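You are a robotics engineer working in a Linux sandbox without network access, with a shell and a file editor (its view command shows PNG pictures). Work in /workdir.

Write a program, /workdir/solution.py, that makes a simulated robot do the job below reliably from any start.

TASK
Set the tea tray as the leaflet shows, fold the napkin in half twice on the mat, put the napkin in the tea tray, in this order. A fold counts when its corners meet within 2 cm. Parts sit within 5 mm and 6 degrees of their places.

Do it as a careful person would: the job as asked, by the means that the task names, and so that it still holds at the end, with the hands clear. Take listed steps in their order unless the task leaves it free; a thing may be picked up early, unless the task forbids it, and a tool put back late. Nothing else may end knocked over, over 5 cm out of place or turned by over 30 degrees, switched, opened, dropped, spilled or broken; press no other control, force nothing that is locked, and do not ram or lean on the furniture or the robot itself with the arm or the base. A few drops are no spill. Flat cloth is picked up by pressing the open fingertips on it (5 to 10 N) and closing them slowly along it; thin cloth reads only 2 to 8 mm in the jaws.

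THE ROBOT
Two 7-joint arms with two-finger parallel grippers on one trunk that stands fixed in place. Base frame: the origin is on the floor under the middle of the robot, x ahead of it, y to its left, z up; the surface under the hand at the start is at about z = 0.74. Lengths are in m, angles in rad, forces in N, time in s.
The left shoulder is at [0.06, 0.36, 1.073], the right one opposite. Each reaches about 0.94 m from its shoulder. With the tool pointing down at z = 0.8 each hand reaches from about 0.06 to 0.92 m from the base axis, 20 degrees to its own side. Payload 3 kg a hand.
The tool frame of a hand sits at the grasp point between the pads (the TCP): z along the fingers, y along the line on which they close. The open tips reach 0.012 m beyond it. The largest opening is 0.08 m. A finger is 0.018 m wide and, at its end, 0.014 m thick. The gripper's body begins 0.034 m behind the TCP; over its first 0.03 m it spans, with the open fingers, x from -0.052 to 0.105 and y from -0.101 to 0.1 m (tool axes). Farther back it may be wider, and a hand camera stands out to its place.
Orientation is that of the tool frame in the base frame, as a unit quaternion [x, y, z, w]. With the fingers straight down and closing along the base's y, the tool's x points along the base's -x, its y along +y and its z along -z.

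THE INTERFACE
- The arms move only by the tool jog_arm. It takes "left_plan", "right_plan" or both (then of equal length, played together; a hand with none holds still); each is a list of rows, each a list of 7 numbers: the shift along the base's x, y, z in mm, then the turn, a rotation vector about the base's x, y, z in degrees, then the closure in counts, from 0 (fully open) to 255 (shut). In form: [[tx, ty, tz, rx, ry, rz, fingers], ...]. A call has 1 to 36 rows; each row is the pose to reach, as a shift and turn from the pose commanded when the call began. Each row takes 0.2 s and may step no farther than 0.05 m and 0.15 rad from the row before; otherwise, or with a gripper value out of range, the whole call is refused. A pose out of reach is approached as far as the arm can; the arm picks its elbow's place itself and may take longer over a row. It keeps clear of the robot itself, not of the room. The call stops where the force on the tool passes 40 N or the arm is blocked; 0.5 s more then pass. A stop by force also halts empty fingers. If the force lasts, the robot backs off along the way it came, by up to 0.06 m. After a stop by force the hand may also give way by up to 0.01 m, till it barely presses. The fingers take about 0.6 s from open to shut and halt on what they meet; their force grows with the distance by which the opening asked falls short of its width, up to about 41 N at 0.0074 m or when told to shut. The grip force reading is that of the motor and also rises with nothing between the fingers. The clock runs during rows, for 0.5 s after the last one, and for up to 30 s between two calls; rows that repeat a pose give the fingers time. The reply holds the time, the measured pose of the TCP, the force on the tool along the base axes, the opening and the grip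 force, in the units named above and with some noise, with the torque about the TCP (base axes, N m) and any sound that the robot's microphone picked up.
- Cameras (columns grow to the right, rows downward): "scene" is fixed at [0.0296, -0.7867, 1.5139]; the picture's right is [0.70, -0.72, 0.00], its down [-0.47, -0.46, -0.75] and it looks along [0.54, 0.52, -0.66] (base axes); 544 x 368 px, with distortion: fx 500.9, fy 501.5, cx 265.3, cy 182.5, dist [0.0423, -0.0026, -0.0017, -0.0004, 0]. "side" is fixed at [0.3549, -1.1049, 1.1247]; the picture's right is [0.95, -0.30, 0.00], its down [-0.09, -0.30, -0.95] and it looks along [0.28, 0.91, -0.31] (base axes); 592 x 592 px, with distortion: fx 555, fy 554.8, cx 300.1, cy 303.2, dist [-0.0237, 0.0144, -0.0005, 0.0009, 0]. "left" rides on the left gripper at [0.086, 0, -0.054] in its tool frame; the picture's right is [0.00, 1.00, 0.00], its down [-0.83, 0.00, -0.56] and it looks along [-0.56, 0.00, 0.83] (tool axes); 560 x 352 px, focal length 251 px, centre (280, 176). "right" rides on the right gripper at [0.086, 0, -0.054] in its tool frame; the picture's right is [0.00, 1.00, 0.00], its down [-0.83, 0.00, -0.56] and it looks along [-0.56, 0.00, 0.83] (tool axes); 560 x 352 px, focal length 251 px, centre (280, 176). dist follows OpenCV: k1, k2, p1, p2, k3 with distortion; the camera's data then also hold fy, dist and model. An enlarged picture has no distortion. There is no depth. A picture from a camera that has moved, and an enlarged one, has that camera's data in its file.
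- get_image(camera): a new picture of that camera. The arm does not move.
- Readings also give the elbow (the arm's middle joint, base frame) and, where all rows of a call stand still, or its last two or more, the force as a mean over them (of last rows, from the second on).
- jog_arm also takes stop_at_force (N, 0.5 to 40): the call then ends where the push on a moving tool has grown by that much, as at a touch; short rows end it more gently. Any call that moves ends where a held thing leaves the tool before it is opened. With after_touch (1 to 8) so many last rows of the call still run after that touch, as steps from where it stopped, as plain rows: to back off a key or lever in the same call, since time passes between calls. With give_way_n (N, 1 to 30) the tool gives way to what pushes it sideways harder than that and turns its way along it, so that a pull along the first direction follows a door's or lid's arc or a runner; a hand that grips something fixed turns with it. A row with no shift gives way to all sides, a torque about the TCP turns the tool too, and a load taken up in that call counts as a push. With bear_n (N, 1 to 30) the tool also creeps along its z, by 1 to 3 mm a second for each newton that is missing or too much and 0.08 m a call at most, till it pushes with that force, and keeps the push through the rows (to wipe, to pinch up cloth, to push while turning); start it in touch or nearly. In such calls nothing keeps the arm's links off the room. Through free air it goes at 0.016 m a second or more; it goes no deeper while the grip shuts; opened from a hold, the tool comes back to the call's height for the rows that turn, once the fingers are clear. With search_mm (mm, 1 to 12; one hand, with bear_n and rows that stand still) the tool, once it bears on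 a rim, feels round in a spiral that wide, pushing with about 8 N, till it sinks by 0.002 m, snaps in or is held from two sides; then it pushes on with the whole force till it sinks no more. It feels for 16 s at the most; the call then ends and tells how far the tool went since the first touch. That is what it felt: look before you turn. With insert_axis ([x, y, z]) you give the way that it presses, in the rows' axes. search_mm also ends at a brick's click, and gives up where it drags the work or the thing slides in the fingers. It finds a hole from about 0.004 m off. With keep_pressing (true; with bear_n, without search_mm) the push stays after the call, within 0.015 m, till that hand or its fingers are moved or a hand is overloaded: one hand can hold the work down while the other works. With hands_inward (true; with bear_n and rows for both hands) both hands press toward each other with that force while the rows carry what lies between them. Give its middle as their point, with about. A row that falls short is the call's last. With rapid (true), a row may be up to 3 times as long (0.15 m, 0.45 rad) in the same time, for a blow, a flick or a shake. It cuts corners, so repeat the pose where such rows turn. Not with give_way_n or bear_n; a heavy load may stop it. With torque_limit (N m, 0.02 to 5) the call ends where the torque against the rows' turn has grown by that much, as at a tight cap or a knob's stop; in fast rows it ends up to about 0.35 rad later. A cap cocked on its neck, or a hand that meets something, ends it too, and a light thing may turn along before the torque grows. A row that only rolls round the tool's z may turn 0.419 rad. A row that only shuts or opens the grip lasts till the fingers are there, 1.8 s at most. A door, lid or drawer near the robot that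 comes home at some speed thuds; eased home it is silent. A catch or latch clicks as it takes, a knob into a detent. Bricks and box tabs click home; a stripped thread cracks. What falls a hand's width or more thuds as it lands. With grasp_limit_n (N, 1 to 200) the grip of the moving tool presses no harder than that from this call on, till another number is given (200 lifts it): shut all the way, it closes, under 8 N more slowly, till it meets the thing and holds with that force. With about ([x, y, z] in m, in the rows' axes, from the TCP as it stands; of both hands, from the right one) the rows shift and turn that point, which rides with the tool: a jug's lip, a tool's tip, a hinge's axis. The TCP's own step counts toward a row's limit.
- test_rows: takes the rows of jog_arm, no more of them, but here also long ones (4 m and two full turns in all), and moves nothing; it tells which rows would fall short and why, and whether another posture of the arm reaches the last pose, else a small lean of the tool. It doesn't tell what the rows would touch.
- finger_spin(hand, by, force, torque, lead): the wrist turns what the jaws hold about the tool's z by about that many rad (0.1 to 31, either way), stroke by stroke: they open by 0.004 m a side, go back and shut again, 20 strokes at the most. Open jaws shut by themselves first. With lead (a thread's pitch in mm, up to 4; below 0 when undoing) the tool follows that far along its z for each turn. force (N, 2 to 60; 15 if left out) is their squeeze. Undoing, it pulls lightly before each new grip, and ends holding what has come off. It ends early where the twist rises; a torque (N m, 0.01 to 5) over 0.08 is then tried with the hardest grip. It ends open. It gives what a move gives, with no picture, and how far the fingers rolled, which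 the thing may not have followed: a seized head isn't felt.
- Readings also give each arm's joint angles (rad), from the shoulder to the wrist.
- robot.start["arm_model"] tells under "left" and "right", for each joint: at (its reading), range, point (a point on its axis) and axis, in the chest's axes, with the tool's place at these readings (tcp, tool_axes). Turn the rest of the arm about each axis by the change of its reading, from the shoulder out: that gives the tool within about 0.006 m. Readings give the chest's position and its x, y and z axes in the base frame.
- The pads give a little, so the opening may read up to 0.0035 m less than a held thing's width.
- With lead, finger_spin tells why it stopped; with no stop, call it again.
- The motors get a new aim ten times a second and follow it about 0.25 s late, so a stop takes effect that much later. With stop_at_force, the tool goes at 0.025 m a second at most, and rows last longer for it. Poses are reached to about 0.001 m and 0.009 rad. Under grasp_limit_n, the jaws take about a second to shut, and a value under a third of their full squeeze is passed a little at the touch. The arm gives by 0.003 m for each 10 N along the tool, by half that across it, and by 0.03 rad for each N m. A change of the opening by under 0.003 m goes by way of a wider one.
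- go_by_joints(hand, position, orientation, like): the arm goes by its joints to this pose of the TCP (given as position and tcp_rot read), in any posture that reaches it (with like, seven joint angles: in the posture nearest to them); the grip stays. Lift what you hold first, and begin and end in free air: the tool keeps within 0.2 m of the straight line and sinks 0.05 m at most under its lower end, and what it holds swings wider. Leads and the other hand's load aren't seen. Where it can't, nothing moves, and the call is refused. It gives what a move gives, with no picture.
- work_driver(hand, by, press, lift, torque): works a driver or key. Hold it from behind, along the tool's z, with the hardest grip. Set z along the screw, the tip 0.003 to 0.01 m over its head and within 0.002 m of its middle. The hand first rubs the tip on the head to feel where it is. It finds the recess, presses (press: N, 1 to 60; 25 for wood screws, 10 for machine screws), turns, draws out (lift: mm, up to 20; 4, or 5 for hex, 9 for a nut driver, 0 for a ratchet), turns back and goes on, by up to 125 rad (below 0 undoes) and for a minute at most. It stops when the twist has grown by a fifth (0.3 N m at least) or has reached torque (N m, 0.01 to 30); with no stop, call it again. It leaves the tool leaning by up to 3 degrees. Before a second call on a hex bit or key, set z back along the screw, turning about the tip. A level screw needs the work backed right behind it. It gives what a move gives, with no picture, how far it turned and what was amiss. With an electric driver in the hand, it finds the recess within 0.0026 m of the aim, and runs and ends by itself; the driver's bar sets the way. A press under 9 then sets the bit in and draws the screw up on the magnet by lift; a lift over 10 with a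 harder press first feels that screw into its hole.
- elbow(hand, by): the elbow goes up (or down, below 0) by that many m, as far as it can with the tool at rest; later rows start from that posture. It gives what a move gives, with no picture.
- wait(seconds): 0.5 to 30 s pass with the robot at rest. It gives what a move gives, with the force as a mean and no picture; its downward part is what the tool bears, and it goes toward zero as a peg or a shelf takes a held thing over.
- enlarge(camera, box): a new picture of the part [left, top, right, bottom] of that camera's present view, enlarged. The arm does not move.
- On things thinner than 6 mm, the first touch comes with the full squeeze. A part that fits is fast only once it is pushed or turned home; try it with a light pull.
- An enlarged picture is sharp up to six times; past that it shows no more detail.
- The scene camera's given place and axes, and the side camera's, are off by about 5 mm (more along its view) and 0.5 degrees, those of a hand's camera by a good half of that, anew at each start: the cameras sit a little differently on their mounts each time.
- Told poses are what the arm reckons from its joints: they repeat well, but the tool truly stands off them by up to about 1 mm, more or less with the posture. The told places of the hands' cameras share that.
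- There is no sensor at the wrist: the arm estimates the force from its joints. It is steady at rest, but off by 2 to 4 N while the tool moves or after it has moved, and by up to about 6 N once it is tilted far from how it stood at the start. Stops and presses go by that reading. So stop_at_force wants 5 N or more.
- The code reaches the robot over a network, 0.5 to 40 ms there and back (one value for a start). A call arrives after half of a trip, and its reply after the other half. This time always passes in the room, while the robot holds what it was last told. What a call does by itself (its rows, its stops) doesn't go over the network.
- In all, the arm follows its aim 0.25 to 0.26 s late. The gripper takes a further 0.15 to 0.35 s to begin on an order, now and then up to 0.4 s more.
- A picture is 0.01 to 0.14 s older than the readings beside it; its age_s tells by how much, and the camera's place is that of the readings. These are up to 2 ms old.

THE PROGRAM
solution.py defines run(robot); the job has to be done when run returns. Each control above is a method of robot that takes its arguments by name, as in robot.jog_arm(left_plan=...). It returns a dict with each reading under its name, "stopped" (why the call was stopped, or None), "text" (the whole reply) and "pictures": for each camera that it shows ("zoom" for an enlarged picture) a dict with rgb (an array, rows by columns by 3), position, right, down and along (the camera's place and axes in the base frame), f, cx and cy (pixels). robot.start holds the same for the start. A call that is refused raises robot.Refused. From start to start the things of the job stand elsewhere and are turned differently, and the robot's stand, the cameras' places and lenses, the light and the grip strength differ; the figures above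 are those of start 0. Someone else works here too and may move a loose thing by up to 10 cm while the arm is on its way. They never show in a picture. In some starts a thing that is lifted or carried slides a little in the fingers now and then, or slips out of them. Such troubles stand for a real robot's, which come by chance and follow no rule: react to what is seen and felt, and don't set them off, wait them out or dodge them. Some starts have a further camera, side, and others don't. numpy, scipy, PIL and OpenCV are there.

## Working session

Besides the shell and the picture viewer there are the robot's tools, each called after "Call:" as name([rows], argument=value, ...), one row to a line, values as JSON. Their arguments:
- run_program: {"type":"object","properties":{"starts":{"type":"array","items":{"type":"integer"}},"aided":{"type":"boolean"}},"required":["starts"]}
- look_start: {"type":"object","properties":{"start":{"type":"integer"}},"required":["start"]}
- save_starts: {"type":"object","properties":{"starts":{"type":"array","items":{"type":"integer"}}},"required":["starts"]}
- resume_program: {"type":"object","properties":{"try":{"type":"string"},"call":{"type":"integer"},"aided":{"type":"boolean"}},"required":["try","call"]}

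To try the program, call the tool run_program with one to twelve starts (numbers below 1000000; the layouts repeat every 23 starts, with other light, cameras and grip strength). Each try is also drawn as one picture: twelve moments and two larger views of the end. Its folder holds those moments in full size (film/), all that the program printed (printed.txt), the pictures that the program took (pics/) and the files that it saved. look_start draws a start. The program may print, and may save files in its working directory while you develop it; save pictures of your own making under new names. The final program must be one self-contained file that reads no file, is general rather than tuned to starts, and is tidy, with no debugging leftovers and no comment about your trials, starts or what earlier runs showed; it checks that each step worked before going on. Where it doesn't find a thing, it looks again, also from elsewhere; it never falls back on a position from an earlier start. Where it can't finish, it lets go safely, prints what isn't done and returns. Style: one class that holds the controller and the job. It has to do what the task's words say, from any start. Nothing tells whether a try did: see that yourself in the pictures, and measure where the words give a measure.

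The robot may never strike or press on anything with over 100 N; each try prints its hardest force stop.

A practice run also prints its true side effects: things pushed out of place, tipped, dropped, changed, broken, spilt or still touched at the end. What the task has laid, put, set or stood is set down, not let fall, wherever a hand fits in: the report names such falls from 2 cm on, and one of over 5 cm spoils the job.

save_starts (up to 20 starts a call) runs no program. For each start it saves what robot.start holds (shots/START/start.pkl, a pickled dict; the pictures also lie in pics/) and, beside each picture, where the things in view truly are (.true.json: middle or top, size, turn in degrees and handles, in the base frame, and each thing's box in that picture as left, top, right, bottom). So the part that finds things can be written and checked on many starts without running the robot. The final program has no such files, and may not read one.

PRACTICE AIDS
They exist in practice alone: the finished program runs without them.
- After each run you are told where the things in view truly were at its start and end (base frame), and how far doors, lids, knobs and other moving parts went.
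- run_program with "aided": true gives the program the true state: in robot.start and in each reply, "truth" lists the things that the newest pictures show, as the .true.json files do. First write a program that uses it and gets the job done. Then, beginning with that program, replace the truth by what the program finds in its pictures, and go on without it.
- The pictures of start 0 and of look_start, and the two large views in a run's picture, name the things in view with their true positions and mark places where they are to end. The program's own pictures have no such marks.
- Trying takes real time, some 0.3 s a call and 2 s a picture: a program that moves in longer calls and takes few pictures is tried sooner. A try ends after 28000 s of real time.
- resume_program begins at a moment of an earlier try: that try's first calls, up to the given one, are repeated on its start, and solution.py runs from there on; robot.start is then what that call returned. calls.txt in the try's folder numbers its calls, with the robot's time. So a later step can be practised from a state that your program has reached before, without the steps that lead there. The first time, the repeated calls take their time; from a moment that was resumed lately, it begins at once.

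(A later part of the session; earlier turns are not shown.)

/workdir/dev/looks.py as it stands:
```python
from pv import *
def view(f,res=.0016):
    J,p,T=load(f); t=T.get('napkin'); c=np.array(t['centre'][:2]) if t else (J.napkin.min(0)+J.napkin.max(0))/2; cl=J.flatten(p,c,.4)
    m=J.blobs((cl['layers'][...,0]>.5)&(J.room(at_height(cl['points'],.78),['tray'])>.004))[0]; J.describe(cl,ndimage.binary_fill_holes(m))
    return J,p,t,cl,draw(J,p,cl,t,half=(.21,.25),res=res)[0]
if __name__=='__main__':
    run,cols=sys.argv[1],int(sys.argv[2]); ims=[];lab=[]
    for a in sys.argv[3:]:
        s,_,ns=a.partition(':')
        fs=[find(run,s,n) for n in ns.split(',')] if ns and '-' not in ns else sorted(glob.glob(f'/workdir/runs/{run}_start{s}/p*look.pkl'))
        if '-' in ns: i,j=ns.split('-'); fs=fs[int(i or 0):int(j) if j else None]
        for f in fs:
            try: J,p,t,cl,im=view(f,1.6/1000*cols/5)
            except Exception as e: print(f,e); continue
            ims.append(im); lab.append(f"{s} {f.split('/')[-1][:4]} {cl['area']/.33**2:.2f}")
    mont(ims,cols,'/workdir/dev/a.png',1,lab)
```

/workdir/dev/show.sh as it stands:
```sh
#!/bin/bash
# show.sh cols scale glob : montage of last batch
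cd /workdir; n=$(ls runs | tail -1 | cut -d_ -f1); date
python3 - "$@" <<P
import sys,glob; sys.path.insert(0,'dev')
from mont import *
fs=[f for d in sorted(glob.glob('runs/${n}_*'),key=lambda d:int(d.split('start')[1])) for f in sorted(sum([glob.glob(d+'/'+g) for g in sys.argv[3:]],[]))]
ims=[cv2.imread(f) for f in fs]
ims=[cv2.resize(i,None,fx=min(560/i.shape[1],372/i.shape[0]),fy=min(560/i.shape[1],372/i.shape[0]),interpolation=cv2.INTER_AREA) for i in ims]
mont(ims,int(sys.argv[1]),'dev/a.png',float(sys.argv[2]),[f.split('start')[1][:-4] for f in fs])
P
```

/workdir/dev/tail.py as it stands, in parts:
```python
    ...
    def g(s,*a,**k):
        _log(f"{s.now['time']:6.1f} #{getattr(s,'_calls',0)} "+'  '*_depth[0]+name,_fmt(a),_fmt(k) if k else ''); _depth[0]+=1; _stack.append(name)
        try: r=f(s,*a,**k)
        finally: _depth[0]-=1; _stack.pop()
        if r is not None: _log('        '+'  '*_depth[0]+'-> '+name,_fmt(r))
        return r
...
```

```bash
cd /workdir; cat > dev/fo.sh <<'EOF'
#!/bin/bash
# fo.sh RUN starts : log from the first 'first' plan on
r=$1; shift
for s in "$@"; do echo "== $s"; awk '/PLAN first/{p=1} p' /workdir/runs/${r}_start$s/log.txt | grep -E 'LOOK|READ|PLAN|FOLD|stopped|leant|-> pinch|offset None|Error|NOTE|g[2-4][0-9]\.' | sed -E 's/; the commanded.*//; s/  +/ /g; s/[lr]\[[^]]*\] F\[[^]]*\] //g; s/ mid.*//; s/ open [0-9.]+//; s/ g[0-9.]+//g; s/ true .*//; s/#[0-9]+ //; s/LOOK (p[0-9]+) area ([0-9.]+).*/\1 \2/; s/FOLD dists//; s/, /,/g; s/site \[[^,]*,[^,]*,([-0-9]+)[^]]*\]/@\1/; s/ ?\[ ?-?0\.[0-9]+ +-?0\.[0-9 ]*\]//g; s/w0\.00/w/g; s/-> pinch //' | awk '/^ *[0-9.]+ p[0-9]/{printf "\n%s",$0;next} {printf "%s",$0}' | cut -c1-330; echo; done
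EOF
chmod +x dev/fo.sh; dev/fo.sh 062 0 1 3 6 7 9
```

```text
== 0
 PLAN first cost 0.36 @119 r 89>30 t0 L0 l -91>-150 t0 L0 . w22 w18  True
 334.2 p32 0.52  [0,5,332,332,337,337] READ [[0,2],[-1,1],[1,-1]] w [2,5] . w0.0 touch . w0.0 
 346.4 p33 0.51  [6,10,322,327,331,337] READ [[-1,2],[-9,1],[-2,-1]] w [0,1] PLAN second cost 0.06 @14 l -61>-75 t-4 L12 r 119>105 t21 L21 . w72 w29  . w76  . w18  True
 403.3 p36 0.26  [6,6,11,11,17,21] READ [[0,-4],[1,-10],[0,-6]] w [2,8] PLAN carry cost -0.17 @-63 r 104>27 t0 L0 True
 435.9 p38 0.27  [20,22,24,93,114,116] READ [[-1,-2],[-4,-14],[1,-12]] w [18,25]

== 1
 PLAN first cost 0.77 @119 r 89>30 t0 L0 l -88>-150 t0 L44 . w19 w19  True
 409.5 p34 0.51  [7,25,301,307,326,332] READ [[0,5],[-3,0],[-4,-5]] w [-3,-5] . w0.0 touch . w0.0 
 423.0 p35 0.51  [8,24,300,308,324,332] READ [[0,9],[-10,2],[-6,-7]] w [-2,-5] PLAN second cost 0.08 @344 l -61>-105 t12 L12 r 119>75 t16 L16 . w29 w64  True
 460.4 p38 0.25  [6,10,12,13,18,19] READ [[1,-5],[0,-9],[-20,-4]] w [15,-63] PLAN carry cost -0.22 @372 l 77>102 t0 L0 . w19  . w0.0  False
 507.0 p40 0.24  [5,8,14,16,19,20] READ [[2,-4],[1,-6],[-19,-3]] w [-7,-68] PLAN carry cost -0.23 @372 l 79>102 t0 L0 . w16  False if s.now['time']>CAP and control=='enlarge': raise RuntimeError('cap') RuntimeError('cap')

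== 3
 PLAN first cost 0.39 @-0 l -86>-90 t-12 L32 r 94>90 t-12 L12 . w22 w22  True
 193.0 p21 0.51  [5,26,314,316,330,332] READ [[1,2],[0,3],[0,1]] w [2,8]
 203.2 p22 0.51  [5,21,312,314,323,325] READ [[-1,1],[-9,0],[0,-2]] w [4,6] PLAN second cost 3.41 @-0 l -181>-90 t20 L20 r -1>90 t21 L21 . w74 w37  True
 247.3 p25 0.27  [4,7,11,12,12,16] READ [[-1,-2],[-1,-8],[-1,-6]] w [9,11] PLAN carry cost -0.14 @255 r 90>-15 t0 L12 . w33  True
 278.0 p27 0.30  [7,8,14,27,29,36] READ [[-1,0],[-2,-16],[-18,-16]] w [22,15]

== 6
 PLAN first cost 0.25 @-0 l -97>-90 t0 L0 r 86>90 t0 L0 . w19 w19  True
 352.8 p30 0.51  [4,9,327,331,336,340] READ [[0,7],[0,7],[-2,0]] w [0,2] . w0.0 touch . w0.0 
 363.9 p31 0.51  [7,12,321,324,333,336] READ [[-1,10],[-8,10],[-3,0]] w [2,-6] . w0.0 touch . w0.0 
 374.6 p32 0.51  [4,5,330,332,334,336] READ [[-2,1],[-6,1],[-3,0]] w [0,-5] . w0.0 touch . w0.0 
 385.0 p33 0.51  [8,9,323,328,331,336] READ [[-4,5],[-11,4],[-4,0]] w [-1,-7] NOPLAN second 1

== 7

== 9
 PLAN first cost 0.46 @255 r 173>165 t22 L22 l -5>-15 t-12 L12 . w21 w21  True
 473.1 p39 0.53  [4,21,316,321,331,335] READ [[0,0],[0,-1],[0,-1]] w [0,5]
 484.9 p40 0.52  [3,22,311,312,325,326] READ [[-1,0],[-8,-1],[-3,-2]] w [-2,3] PLAN second cost 5.93 @120 r 75>30 t-4 L12 l -105>-150 t21 L21 . w32 w8  True
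 519.2 p43 0.26  [4,4,6,9,10,14] READ [[0,-3],[2,-5],[1,-1]] w [16,10] PLAN carry cost -0.09 @288 r 210>18 t0 L0 True if s.now['time']>CAP and control=='enlarge': raise RuntimeError('cap') RuntimeError('cap')
```

```bash
cd /workdir; dev/fo.sh 062 10 13 17 19 20 21; cd dev; python3 looks.py 062 6 0:33,36,38 1:35,38,40 3:22,25,27 9:40,43 6:33
```

```text
== 10
 PLAN first cost 0.25 @135 r 82>45 t0 L0 l -91>-135 t0 L32 . w2 w2  True
 297.2 p28 0.51  [6,24,310,311,327,328] READ [[0,0],[0,0],[-1,0]] w [3,-10] . w0.0 touch . w0.0 
 309.2 p29 0.51  [9,24,300,308,316,324] READ [[-1,3],[-7,2],[-2,-1]] w [1,-6] . w0.0 touch . w0.0 
 320.9 p30 0.51  [9,24,298,307,313,322] READ [[-2,3],[-12,3],[-3,-1]] w [-1,-12] PLAN second cost 0.03 @30 l -46>-60 t4 L12 r 134>120 t21 L21 . w3  True
 371.5 p33 0.26  [4,4,7,30,31,35] READ [[-1,-3],[-1,-6],[-1,-3]] w [1,0] [0.95 1. ] PLAN carry cost -0.01 @187 r 127>-83 t0 L12 . w0.0  . w0.0  False
 416.1 p35 0.26  [5,14,15,27,33,37] READ [[-2,0],[-7,0],[-11,-1]] w [-1,-7] PLAN carry cost -0.11 @187 r 130>-83 t0 L0 . w0.0  . w18  False
 461.1 p37 0.25  [5,14,16,28,35,40] READ [[-2,1],[-6,0],[-11,-1]] w [-14,-28] [0.94 1. ] PLAN carry cost -0.12 @187 r 127>-83 t0 L0 . w17  . w0.0  False
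 509.4 p39 0.24  [4,12,13,32,37,40] READ [[-2,1],[-5,0],[-8,-1]] w [-30,-21] PLAN carry cost -0.12 @187 r 127>-83 t0 L0 . w0.0  . w0.0  False

== 13
 NOPLAN first 4 NOPLAN square 4 PLAN sheet cost 1.91 @180 r 41>45 t-12 L44 l -47>-45 t-12 L44 . w25 w25  True
 205.0 p22 0.83  [276,302,311,333,418,444] . w0.0 touch . w0.0 w0.0 
 221.5 p23 0.98  [319,330,331,333,459,470] NOPLAN first 4 . w0.0 touch . w0.0 touch . w0.0 w0.0 
 239.1 p24 1.00  [327,334,334,335,464,477] NOPLAN first 4 . w0.0 
 254.9 p25 1.01  [328,334,335,335,470,472] NOPLAN first 4 . w0.0 touch . w0.0 touch . w0.0 w0.0 
 274.4 p26 1.00  [329,332,334,336,461,480] NOPLAN first 4 . w0.0 touch . w0.0 touch . w0.0 w0.0 
 291.6 p27 1.01  [332,334,335,336,472,473] NOPLAN first 4 . w0.0 touch . w0.0 
 308.6 p28 1.00  [329,330,334,336,462,478] NOPLAN first 4 NOPLAN square 4 PLAN sheet cost 1.27 @180 r 42>45 t-12 L44 l -45>-45 t-12 L44 . w23 w0.0  . w21  True
 392.8 p31 0.75  [271,275,292,293,390,409] . w0.0 touch . w0.0 touch . w0.0 w0.0 
 411.7 p32 0.77  [264,270,300,307,403,403] . w0.0 touch . w0.0 touch . w0.0 w0.0 
 426.0 p33 0.88  [280,286,324,330,389,467] NOPLAN first 2 NOPLAN square 4 PLAN sheet cost 1.45 @180 r 42>45 t-12 L44 l -44>-45 t-12 L44 . w78 w0.0  . w17  True
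 495.7 p36 0.87  [285,316,319,321,435,442] PLAN first cost 6.85 @150 r 86>60 t0 L24 l -86>-120 t0 L44 . w19 w21  True if s.now['time']>CAP and control=='enlarge': raise RuntimeError('cap') RuntimeError('cap')

== 17
 PLAN first cost 1.60 @150 r 94>60 t0 L0 l -88>-120 t0 L44 . w21 w19  True
 220.4 p22 0.52  [17,57,314,331,334,351] READ [[1,-1],[1,0],[2,1]] w [-6,24] . w0.0 touch . w0.0 
 231.9 p23 0.51  [11,58,306,317,334,345] READ [[1,0],[0,0],[1,0]] w [8,18] . w0.0 touch . w0.0 
 242.4 p24 0.49  [5,58,301,304,334,337] READ [[-3,0],[-1,1],[2,1]] w [4,8] . w0.0 touch . w0.0 
 253.1 p25 0.48  [9,59,289,294,329,334] READ [[-7,1],[-4,2],[2,1]] w [-3,-2] . w0.0 touch . w0.0 
 264.1 p26 0.48  [14,59,280,289,324,334] READ [[-9,4],[12,5],[2,1]] w [-5,-12] . w0.0 touch . w0.0 
 275.4 p27 0.47  [13,59,280,290,323,334] READ [[-9,6],[12,7],[2,1]] w [-5,-11] . w0.0 touch . w0.0 
 287.3 p28 0.47  [28,64,261,281,312,334] READ none

== 19
 NOPLAN first 2 . w0.0 touch . w0.0 
 189.5 p20 0.94  [291,300,332,334,431,456] NOPLAN first 2 . w0.0 touch . w0.0 touch . w0.0 w0.0 
 207.8 p21 0.94  [288,289,332,335,413,463] NOPLAN first 2 . w0.0 touch . w0.0 touch . w0.0 w0.0 
 224.4 p22 0.95  [286,302,329,335,423,459] NOPLAN first 2 . w0.0 touch . w0.0 touch . w0.0 w0.0 
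 240.6 p23 0.91  [301,319,320,321,436,456] PLAN first cost 1.12 @149 r 103>60 t0 L0 l -78>-120 t0 L32 . w21 w21  True
 279.2 p26 0.53  [22,114,307,321,330,342] READ [[0,-1],[0,0],[0,2]] w [60,-14] . w0.0 touch . w0.0 
 292.2 p27 0.53  [19,112,301,320,321,338] READ [[0,-1],[-1,-1],[-1,1]] w [60,2]
 303.3 p28 0.51  [16,107,297,312,321,333] READ [[0,-1],[-1,0],[-6,1]] w [60,-4] . w0.0 touch . w0.0 
 314.7 p29 0.50  [15,102,291,301,321,327] READ [[0,-2],[-1,-1],[-11,1]] w [60,-13] . w0.0 touch . w0.0 
 326.3 p30 0.49  [17,100,285,292,321,323] READ [[0,-2],[-1,-2],[-17,0]] w [59,-22] . w0.0 touch . w0.0 
 337.9 p31 0.49  [8,101,287,294,321,327] READ [[-1,-2],[1,-2],[-4,0]] w [59,2] . w0.0 touch . w0.0 
 349.7 p32 0.49  [10,99,283,285,320,321] READ [[0,-2],[2,-1],[-12,0]] w [58,-9] PLAN second cost 0.18 @14 l -31>-75 t12 L12 r 149>105 t21 L21 . w27 w19  . w21  . w21  False
 424.1 p35 0.46  [20,111,241,261,298,315] READ none

== 20
 PLAN first cost 1.09 @149 r 102>60 t0 L0 l -77>-120 t0 L32 . w0.0 w19  . w0.0  . w0.0  False
 240.4 p24 0.85  [267,279,306,331,404,434] PLAN square cost 1.61 @179 r 100>90 t0 L22 l -86>-90 t0 L44 . w21 w19  True
 279.0 p27 0.91  [289,294,306,329,422,439] PLAN first cost 1.07 @149 r 89>60 t0 L0 l -90>-120 t0 L32 . w19 w19  True
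 311.8 p30 0.51  [2,13,328,328,329,329] READ [[0,-1],[0,0],[-2,1]] w [1,-1] . w0.0 touch . w0.0 
 328.3 p31 0.51  [5,13,318,320,323,325] READ [[0,1],[-7,0],[-2,-1]] w [2,1] . w0.0 touch . w0.0 
 341.2 p32 0.51  [8,13,315,316,322,324] READ [[0,2],[-12,-1],[-4,-3]] w [2,-2] PLAN second cost 0.27 @14 l -30>-75 t12 L12 r 150>105 t21 L21 . w66 w22  . w27  True
 390.5 p35 0.27  [14,14,28,29,34,38] READ [[0,-1],[0,-16],[1,-15]] w [-17,29] PLAN carry cost -0.05 @118 l -69>28 t11 L11 . w0.0  . w0.0  False
 446.9 p37 0.26  [12,16,28,32,33,36] READ [[0,-1],[0,-16],[1,-15]] w [-33,17] PLAN carry cost -0.05 @118 l -68>28 t11 L11 . w16  . w0.0  False
 493.3 p39 0.24  [12,16,28,32,33,36] READ [[0,-1],[0,-16],[1,-15]] w [-67,7] PLAN carry cost -0.08 @118 l -65>28 t0 L0 . w18  . w16  . w16  False if s.now['time']>CAP and control=='enlarge': raise RuntimeError('cap') RuntimeError('cap')

== 21
 PLAN first cost 2.36 @45 l -83>-45 t0 L0 r 99>135 t0 L22 . w18 w22  True
 462.0 p38 0.50  [15,33,299,300,332,332] READ [[3,-5],[-1,-5],[2,0]] w [0,-11] . w0.0 touch . w0.0 
 474.1 p39 0.50  [11,30,292,298,322,328] READ [[5,-4],[-5,-4],[2,1]] w [2,-2] . w0.0 touch . w0.0 
 487.7 p40 0.50  [8,27,292,299,319,326] READ [[2,-3],[-12,-3],[1,0]] w [-2,-1] PLAN second cost 0.23 @0 l -132>-90 t12 L12 r 48>90 t11 L16 . w22 w22  . w29  True if s.now['time']>CAP and control=='enlarge': raise RuntimeError('cap') RuntimeError('cap')
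```

View /workdir/dev/a.png

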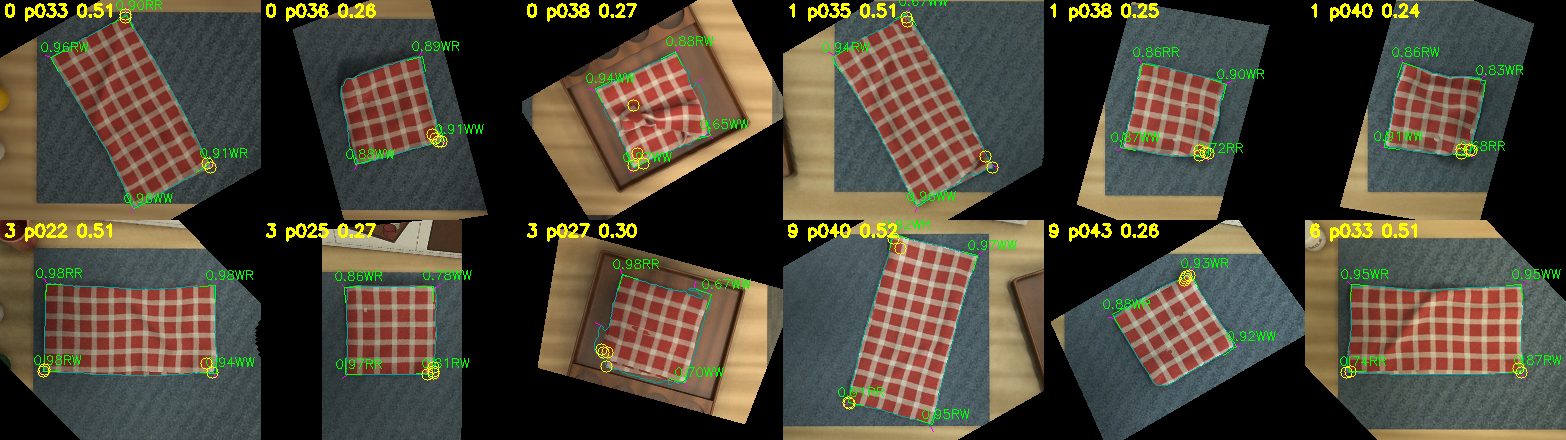

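```bash
cd /workdir; for s in 0 1 3 6 9 10 17 19 20 21; do echo -n "$s: "; grep -E 'LOOK|FOLD|PLAN first' runs/062_start$s/log.txt | grep -B2 -A2 'PLAN first' | tail -5 | sed -E 's/  +/ /g; s/ mid.*//; s/site.*//; s/#[0-9]+//' | tr '\n' ' ' | sed -E 's/LOOK (p[0-9]+) area [0-9.]+ [^F]*FOLD dists (\[[0-9]+, [0-9]+), 2[^]]*/\1 \2/2; s/open [0-9.]+//g' | cut -c1-230; echo; done; cd dev; python3 looks.py 062 5 1:31 3:18 9:36 10:25 17:19 1:34 3:21 9:39 10:28 17:22 19:23 21:35 0:29 6:27 20:27 19:26 21:38 0:32 6:30 20:30
```

```text
0:  297.5  LOOK p29 area 0.98 0.40 0.96 0.96 0.94 [323 328 337 321] [456 471]  FOLD dists [320, 321, 330, 335, 457, 467]   PLAN first cost 0.36   334.2  LOOK p32 area 0.52 0.95 0.97 0.96 0.97 [166 331 167 336] [372 374]  FOLD dists [

1:  373.9  LOOK p31 area 0.94 0.74 0.61 0.85 0.40 [311 280 334 314] [449 427]  FOLD dists [283, 292, 306, 311, 400, 442]   PLAN first cost 0.77   409.5  LOOK p34 area 0.51 0.95 0.97 0.74 0.67 [174 328 161 329] [370 368]  FOLD dists [

3:  154.0  LOOK p18 area 1.00 0.96 0.67 0.97 0.93 [329 320 332 331] [457 471]  FOLD dists [314, 316, 326, 334, 456, 456]   PLAN first cost 0.39   193.0  LOOK p21 area 0.51 0.92 0.96 0.98 0.98 [324 166 337 169] [369 372]  FOLD dists [

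6:  318.1  LOOK p27 area 0.95 0.91 0.97 0.96 0.95 [315 327 332 332] [478 446]  FOLD dists [313, 327, 328, 330, 444, 473]   PLAN first cost 0.25   352.8  LOOK p30 area 0.51 0.96 0.79 0.98 0.97 [327 167 339 166] [376 370]  FOLD dists [

9:  433.6  LOOK p36 area 0.97 0.98 0.98 0.93 0.40 [267 338 338 327] [472 424]  FOLD dists [280, 286, 336, 338, 400, 468]   PLAN first cost 0.46   473.1  LOOK p39 area 0.53 0.94 0.98 0.93 0.96 [166 341 166 337] [377 378]  FOLD dists [

10:  263.1  LOOK p25 area 0.94 0.95 0.75 0.92 0.79 [333 314 312 312] [460 440]  FOLD dists [296, 307, 308, 332, 420, 458]   PLAN first cost 0.25   297.2  LOOK p28 area 0.51 0.95 0.95 0.97 0.96 [164 324 166 336] [370 368]  FOLD dists [

17:  175.8  LOOK p19 area 0.96 0.68 0.60 0.92 0.98 [317 325 329 336] [466 459]  FOLD dists [305, 319, 330, 337, 455, 457]   PLAN first cost 1.60   220.4  LOOK p22 area 0.52 0.93 0.86 0.97 0.97 [180 325 163 338] [374 373]  FOLD dists [

19:  240.6  LOOK p23 area 0.91 0.98 0.88 0.94 0.40 [320 322 329 309] [442 462]  FOLD dists [301, 319, 320, 321, 436, 456]   PLAN first cost 1.12   279.2  LOOK p26 area 0.53 0.98 0.93 0.84 0.91 [336 160 310 197] [366 371]  FOLD dists [

20:  279.0  LOOK p27 area 0.91 0.96 0.59 0.67 0.84 [336 288 327 291] [442 439]  FOLD dists [289, 294, 306, 329, 422, 439]   PLAN first cost 1.07   311.8  LOOK p30 area 0.51 0.97 0.97 0.91 0.97 [166 329 166 334] [370 372]  FOLD dists [

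21:  426.2  LOOK p35 area 0.93 0.91 0.96 0.93 0.72 [308 335 335 288] [478 413]  FOLD dists [244, 321, 328, 333, 386, 472]   PLAN first cost 2.36   462.0  LOOK p38 area 0.50 0.89 0.92 0.58 0.94 [159 326 164 339] [368 371]  FOLD dists [
```

View /workdir/dev/a.png

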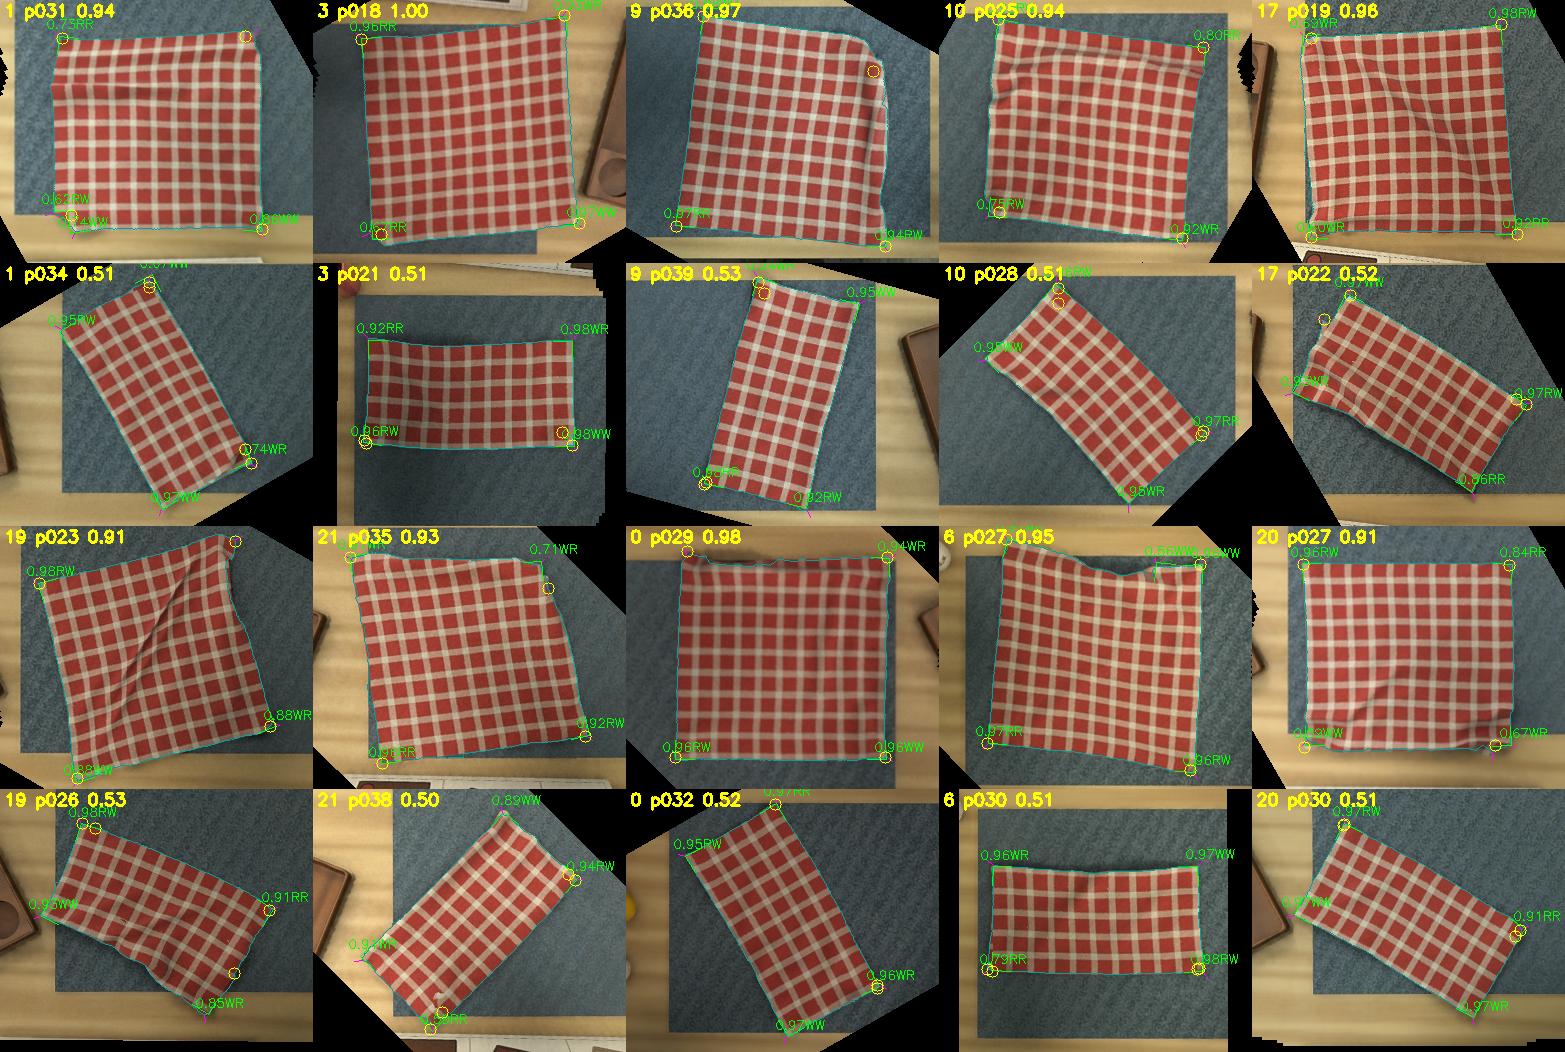

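```bash
cd /workdir; for s in 0 3 9 10 20; do echo == $s; awk '/PLAN carry/{p=1} p' runs/062_start$s/log.txt | grep -E ' \. |pinch' | head -7 | sed -E 's/  +/ /g; s/bare.*//' | cut -c1-200; done; ls dev; cat dev/fv.py
```

```text
== 0
 407.8 #177 pinch [{right:{down:[0.6526, 0.0762, 0.758, 104.0486, 0.0, 0.0, 36.0], sweep:[-0.0175, -0.0044], 
 . r[0.6532, 0.0756, 0.7577] F[0.4, -1.2, 3.5] w0.0367 g0.0 touch
 . r[0.6371, 0.072, 0.7575] F[5.0, 1.4, 7.5] w0.0054 g5.0 
 -> pinch True
== 3
 251.3 #106 pinch [{right:{down:[0.5751, 0.0768, 0.758, 90.0785, 0.0, 0.0, 36.0], sweep:[-0.018, -0.0], 
 . r[0.576, 0.0776, 0.7584] F[0.6, -1.2, 2.0] w0.0363 g0.3 touch
 . r[0.5597, 0.0774, 0.7577] F[3.5, 0.4, 6.3] w0.0033 g21.9 
 -> pinch True
== 9
 525.0 #214 pinch [{right:{down:[0.5067, 0.1993, 0.758, 210.0262, 0.0, 0.0, 36.0], sweep:[0.009, -0.0156], 
 . r[0.5066, 0.2, 0.7577] F[-1.0, 0.2, 1.3] w0.036 g0.0 touch
 . r[0.5145, 0.1865, 0.7571] F[-1.7, 3.0, 6.3] w0.0022 g5.8 
 -> pinch True
== 10
 374.0 #155 pinch [{right:{down:[0.7075, 0.1065, 0.758, 126.6187, 0.0, 0.0, 36.0], sweep:[-0.0144, -0.0107], 
 . r[0.7075, 0.1069, 0.758] F[0.0, 0.5, 0.3] w0.0357 g0.1 touch
 . r[0.6944, 0.0976, 0.758] F[4.5, 1.9, 7.9] w0.0087 g18.9 
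 . r[0.7076, 0.1076, 0.7576] F[0.7, 1.1, 0.9] w0.0399 g0.0 touch
 . r[0.6943, 0.0979, 0.7571] F[1.8, 2.6, 6.0] w0.0 g26.3 
 . r[0.7078, 0.1059, 0.7574] F[0.8, 0.9, 2.4] w0.0439 g0.0 touch
 . r[0.6946, 0.0967, 0.7568] F[2.2, 2.3, 7.2] w0.0 g28.1 
== 20
 394.7 #178 pinch [{left:{down:[0.7602, -0.0357, 0.758, -68.9924, 3.9434, -10.2689, 36.0], sweep:[-0.0168, -0.0065], 
 . l[0.7608, -0.0353, 0.7594] F[-0.3, 0.4, 3.3] w0.0362 g0.4 touch
 . l[0.7463, -0.0411, 0.759] F[3.5, 2.6, 6.2] w0.0016 g0.1 
 . l[0.7609, -0.0357, 0.7592] F[-0.2, 1.7, 0.4] w0.0405 g0.1 touch
 . l[0.7452, -0.0417, 0.7591] F[2.6, 3.4, 7.1] w0.0 g28.5 
 . l[0.7607, -0.0359, 0.7592] F[-0.6, 1.8, 0.0] w0.0439 g0.1 touch
 . l[0.7454, -0.0416, 0.7585] F[1.0, 1.4, 6.8] w0.0 g30.5 
a.png
b.png
base.py
build.sh
c1.py
cal.py
clean.py
crn.py
el.npy
f0.py
f1.py
f2.py
fo.sh
fs.sh
fv.py
k0.py
looks.py
m0.npy
m0.png
m1.npy
m1.png
m10.npy
m13.npy
m15.npy
m16.npy
m19.npy
m20.npy
m5.npy
mk.sh
mkres.py
mont.py
off.py
old
oldp.py
pst.py
pv.py
res.sh
rv.py
show.sh
src_058
states.py
sum.sh
t0.py
t1.py
t10.py
t11.py
t12.py
t13.py
t14.py
t15.py
t16.py
t17.py
t18.py
t19.py
t2.py
t20.py
t21.py
t22.py
t23.py
t24.py
t25.py
t3.py
t4.py
t5.py
t6.py
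t7.py
t8.py
t9.py
t_survey.py
tail.py
u.py
x1.py
x2.py
x3.py
x4.py
x5.py
x6.py
x7.py
x8.py
from looks import *
def zoom(run,s,n,half=.035,res=.0003):
    J,p,t,cl,_=view(find(run,s,n)); f=pickle.load(open(f'/workdir/runs/{run}_start{s}/fold{int(n):03d}.pkl','rb')); r=J.read_fold(cl,f); C=np.array(t['own_corners']); out=[]
    for c in (*r['tops'],r['tops'].mean(0)):
        P=J.plane(c+.012*unit(r['facing']),(half,half),res,.745,r['facing'])[::-1,::-1]; im=np.ascontiguousarray(np.nan_to_num(J.sample(p,p['rgb'],P))[...,::-1].astype(np.uint8))
        Q=lambda q: tuple(np.round((((P[0,0,:2]-np.array(q[:2]))@axes(r['facing']).T)/res)[::-1]).astype(int).tolist())
        m=(J.read(cl,P[...,:2])[...,0]>.5).astype(np.uint8); cv2.drawContours(im,cv2.findContours(m,0,1)[0],-1,(160,160,0),1)
        for q in r['tops']: cv2.drawMarker(im,Q(q),(0,255,0),0,10)
        for i,q in enumerate(C): cv2.circle(im,Q(q),4,(0,255,255),1); cv2.putText(im,f'{i}:{q[2]*1000-743:.0f}',Q(q),0,.45,(0,255,255),1)
        out.append(im)
    return out
if __name__=='__main__':
    ims=[];lab=[]
    for a in sys.argv[3:]:
        s,ns=a.split(':')
        for n in ns.split(','): o=zoom(sys.argv[1],s,n); ims+=o; lab+=[f'{s} {n}']*len(o)
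    mont(ims,int(sys.argv[2]),'/workdir/dev/a.png',1,lab)
```

```bash
cd /workdir; cat dev/x8.py | head -60; cat dev/res.sh; grep -n 'LOOK p25' runs/062_start3/log.txt;  grep -n 'LOOK p36' runs/062_start0/log.txt; ls runs/062_start0/ runs/062_start0/film | head -80 | tr '\n' ' '; cd dev; python3 fv.py 062 8 3:25,27 0:36,38 9:43 1:38 20:35 10:33
```

```text
def _low(t): return 0.012*np.sin(np.radians(t))-0.009*np.cos(np.radians(t))
def _edge_trial(s,fold,pull,along,t0,t1,out0,in1,opening=44,force=7):
    fr=axes(fold['facing']); a=fold['tops'][1]+vec(pull[0],along)@fr; s.stroke([(a,a+pull[1]*fr[0])])
    cloth=s.look_at_napkin(); f=s.read_fold(cloth,fold) or fold
    fr=axes(f['facing']); e=s.border(cloth,f['tops'][1]+vec(.03,along)@fr,f['facing']+180)
    best=None
    for hand in HANDS:
        yaw=float(s.handy(hand,e,f['facing'])); P=np.array([pose(e+(d-_low(t))*fr[0],PINCH_Z,yaw,t*fr[0],opening) for d,t in((-out0,t0),(in1,t1))])
        r=s.slack({hand:P}).min()
        if best is None or r>best[0]: best=r,hand,P
    r,hand,P=best
    s.travel({**{h:s.rest(h) for h in HANDS},hand:s.within_reach(hand,shifted(P[0],z=.095))},low=.86)
    near=s.flatten(s.picture(hand),e,.2); e2=s.border(near,e+.03*fr[0],f['facing']+180)
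    P=shifted(P,e2-e)
    s.move({hand:[s.skimming(P[0],.04),s.skimming(P[0],.012)]},.1); s.touch(hand,s.skimming(P[0],-.003)[2],5)
    gap=lambda: round(1000*(s.measured(hand)[2]-s.skimming(s.measured(hand),0)[2]),1)
    g0=gap()
    end=P[1].copy(); end[2]=s.aim[hand][2]+s.skimming(P[1],0)[2]-s.skimming(P[0],0)[2]
    if length(P[1]-P[0])>1e-4: s.play(s.rows(s.aim,{hand:[end]},.012,12),bear_n=5,insert_axis=[0,0,-1])
    g1=gap()
    shares=np.r_[0,np.linspace(0,1,8),1,1,1]
    s.play({hand:shifted(s.aim[hand],z=0*shares,opening=(1-shares)*opening)},bear_n=force,insert_axis=[0,0,-1],grasp_limit_n=200)
    g2=gap(); w=s.width(hand); down=s.aim[hand]
    s.move({hand:[shifted(down,z=.025)]},.06); _stack.append('tent'); s.picture(hand); _stack.pop()
    _log('NOTE trial',along,t0,t1,out0,in1,'room',round(r,3),'e2',(1000*(e2-e)@fr[0]).round(1),'gaps',g0,g1,g2,'w',w,s.width(hand),'pic',_n[0])
    s.move({hand:[shifted(down,z=.004)]},.06); s.let_go([hand],vec(0,0),True)
    return f
def _run(s):
    _restore(s); fold=s._fold; fold=s.read_fold(s.look_at_napkin(),fold)
    for a in TRIALS: fold=_edge_trial(s,fold,*a)
TeaTrayJob.run=_run
TRIALS=[((.10,.014),0,20,20,-.004,.004),((.06,.014),.085,12,12,-.004,.004),((.13,.014),-.085,20,20,-.007,.007)]
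cd /workdir; dev/show.sh ${1:-4} ${2:-0.7} 'v*.png'; d=$(ls -d runs/* | tail -1); echo $d; grep -hE "pinched" $d/log.txt | awk '{printf "%s %s | ",$5,$(NF-1)}'; echo;  grep -A1 -hE "lifted|fold|landed" $d/log.txt | grep corners | cut -c1-150; grep -h "limit\|blocked" $d/log.txt
125: 247.3 #104   LOOK p25 area 0.27 0.88 0.97 0.79 0.80 [169 168 166 169] [237 238]
193: 403.3 #175   LOOK p36 area 0.26 0.88 0.60 0.88 0.91 [167 159 163 176] [244 227]
runs/062_start0/: calls.txt film film.png fold032.pkl fold033.pkl fold036.pkl fold038.pkl log.txt p001_survey.pkl p002_survey.pkl p003_survey.pkl p004_survey.pkl p005_survey.pkl p006_survey.pkl p007_survey.pkl p008_survey.pkl p009_halve_look.pkl p010_halve_lay.pkl p011_halve_look.pkl p012_halve_lay.pkl p013_halve_lay.pkl p014_halve_look.pkl p015_halve_look.pkl p016_halve_lay.pkl p017_halve_look.pkl p018_halve_lay.pkl p019_halve_lay.pkl p020_halve_look.pkl p021_halve_look.pkl p022_halve_look.pkl p023_halve_lay.pkl p024_halve_lay.pkl p025_halve_look.pkl p026_halve_lay.pkl p027_halve_lay.pkl p028_halve_look.pkl p029_halve_look.pkl p030_halve_lay.pkl p031_halve_lay.pkl p032_quarter_look.pkl p033_quarter_look.pkl p034_quarter_lay.pkl p035_quarter_lay.pkl p036_stow_look.pkl p037_stow_lay.pkl p038_stow_look.pkl pics printed.txt solution.py  runs/062_start0/film: 00_0s.png 01_29s.png 02_63s.png 03_83s.png 04_101s.png 05_123s.png 06_174s.png 07_218s.png 08_265s.png 09_312s.png 10_387s.png 11_436s.png 
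```

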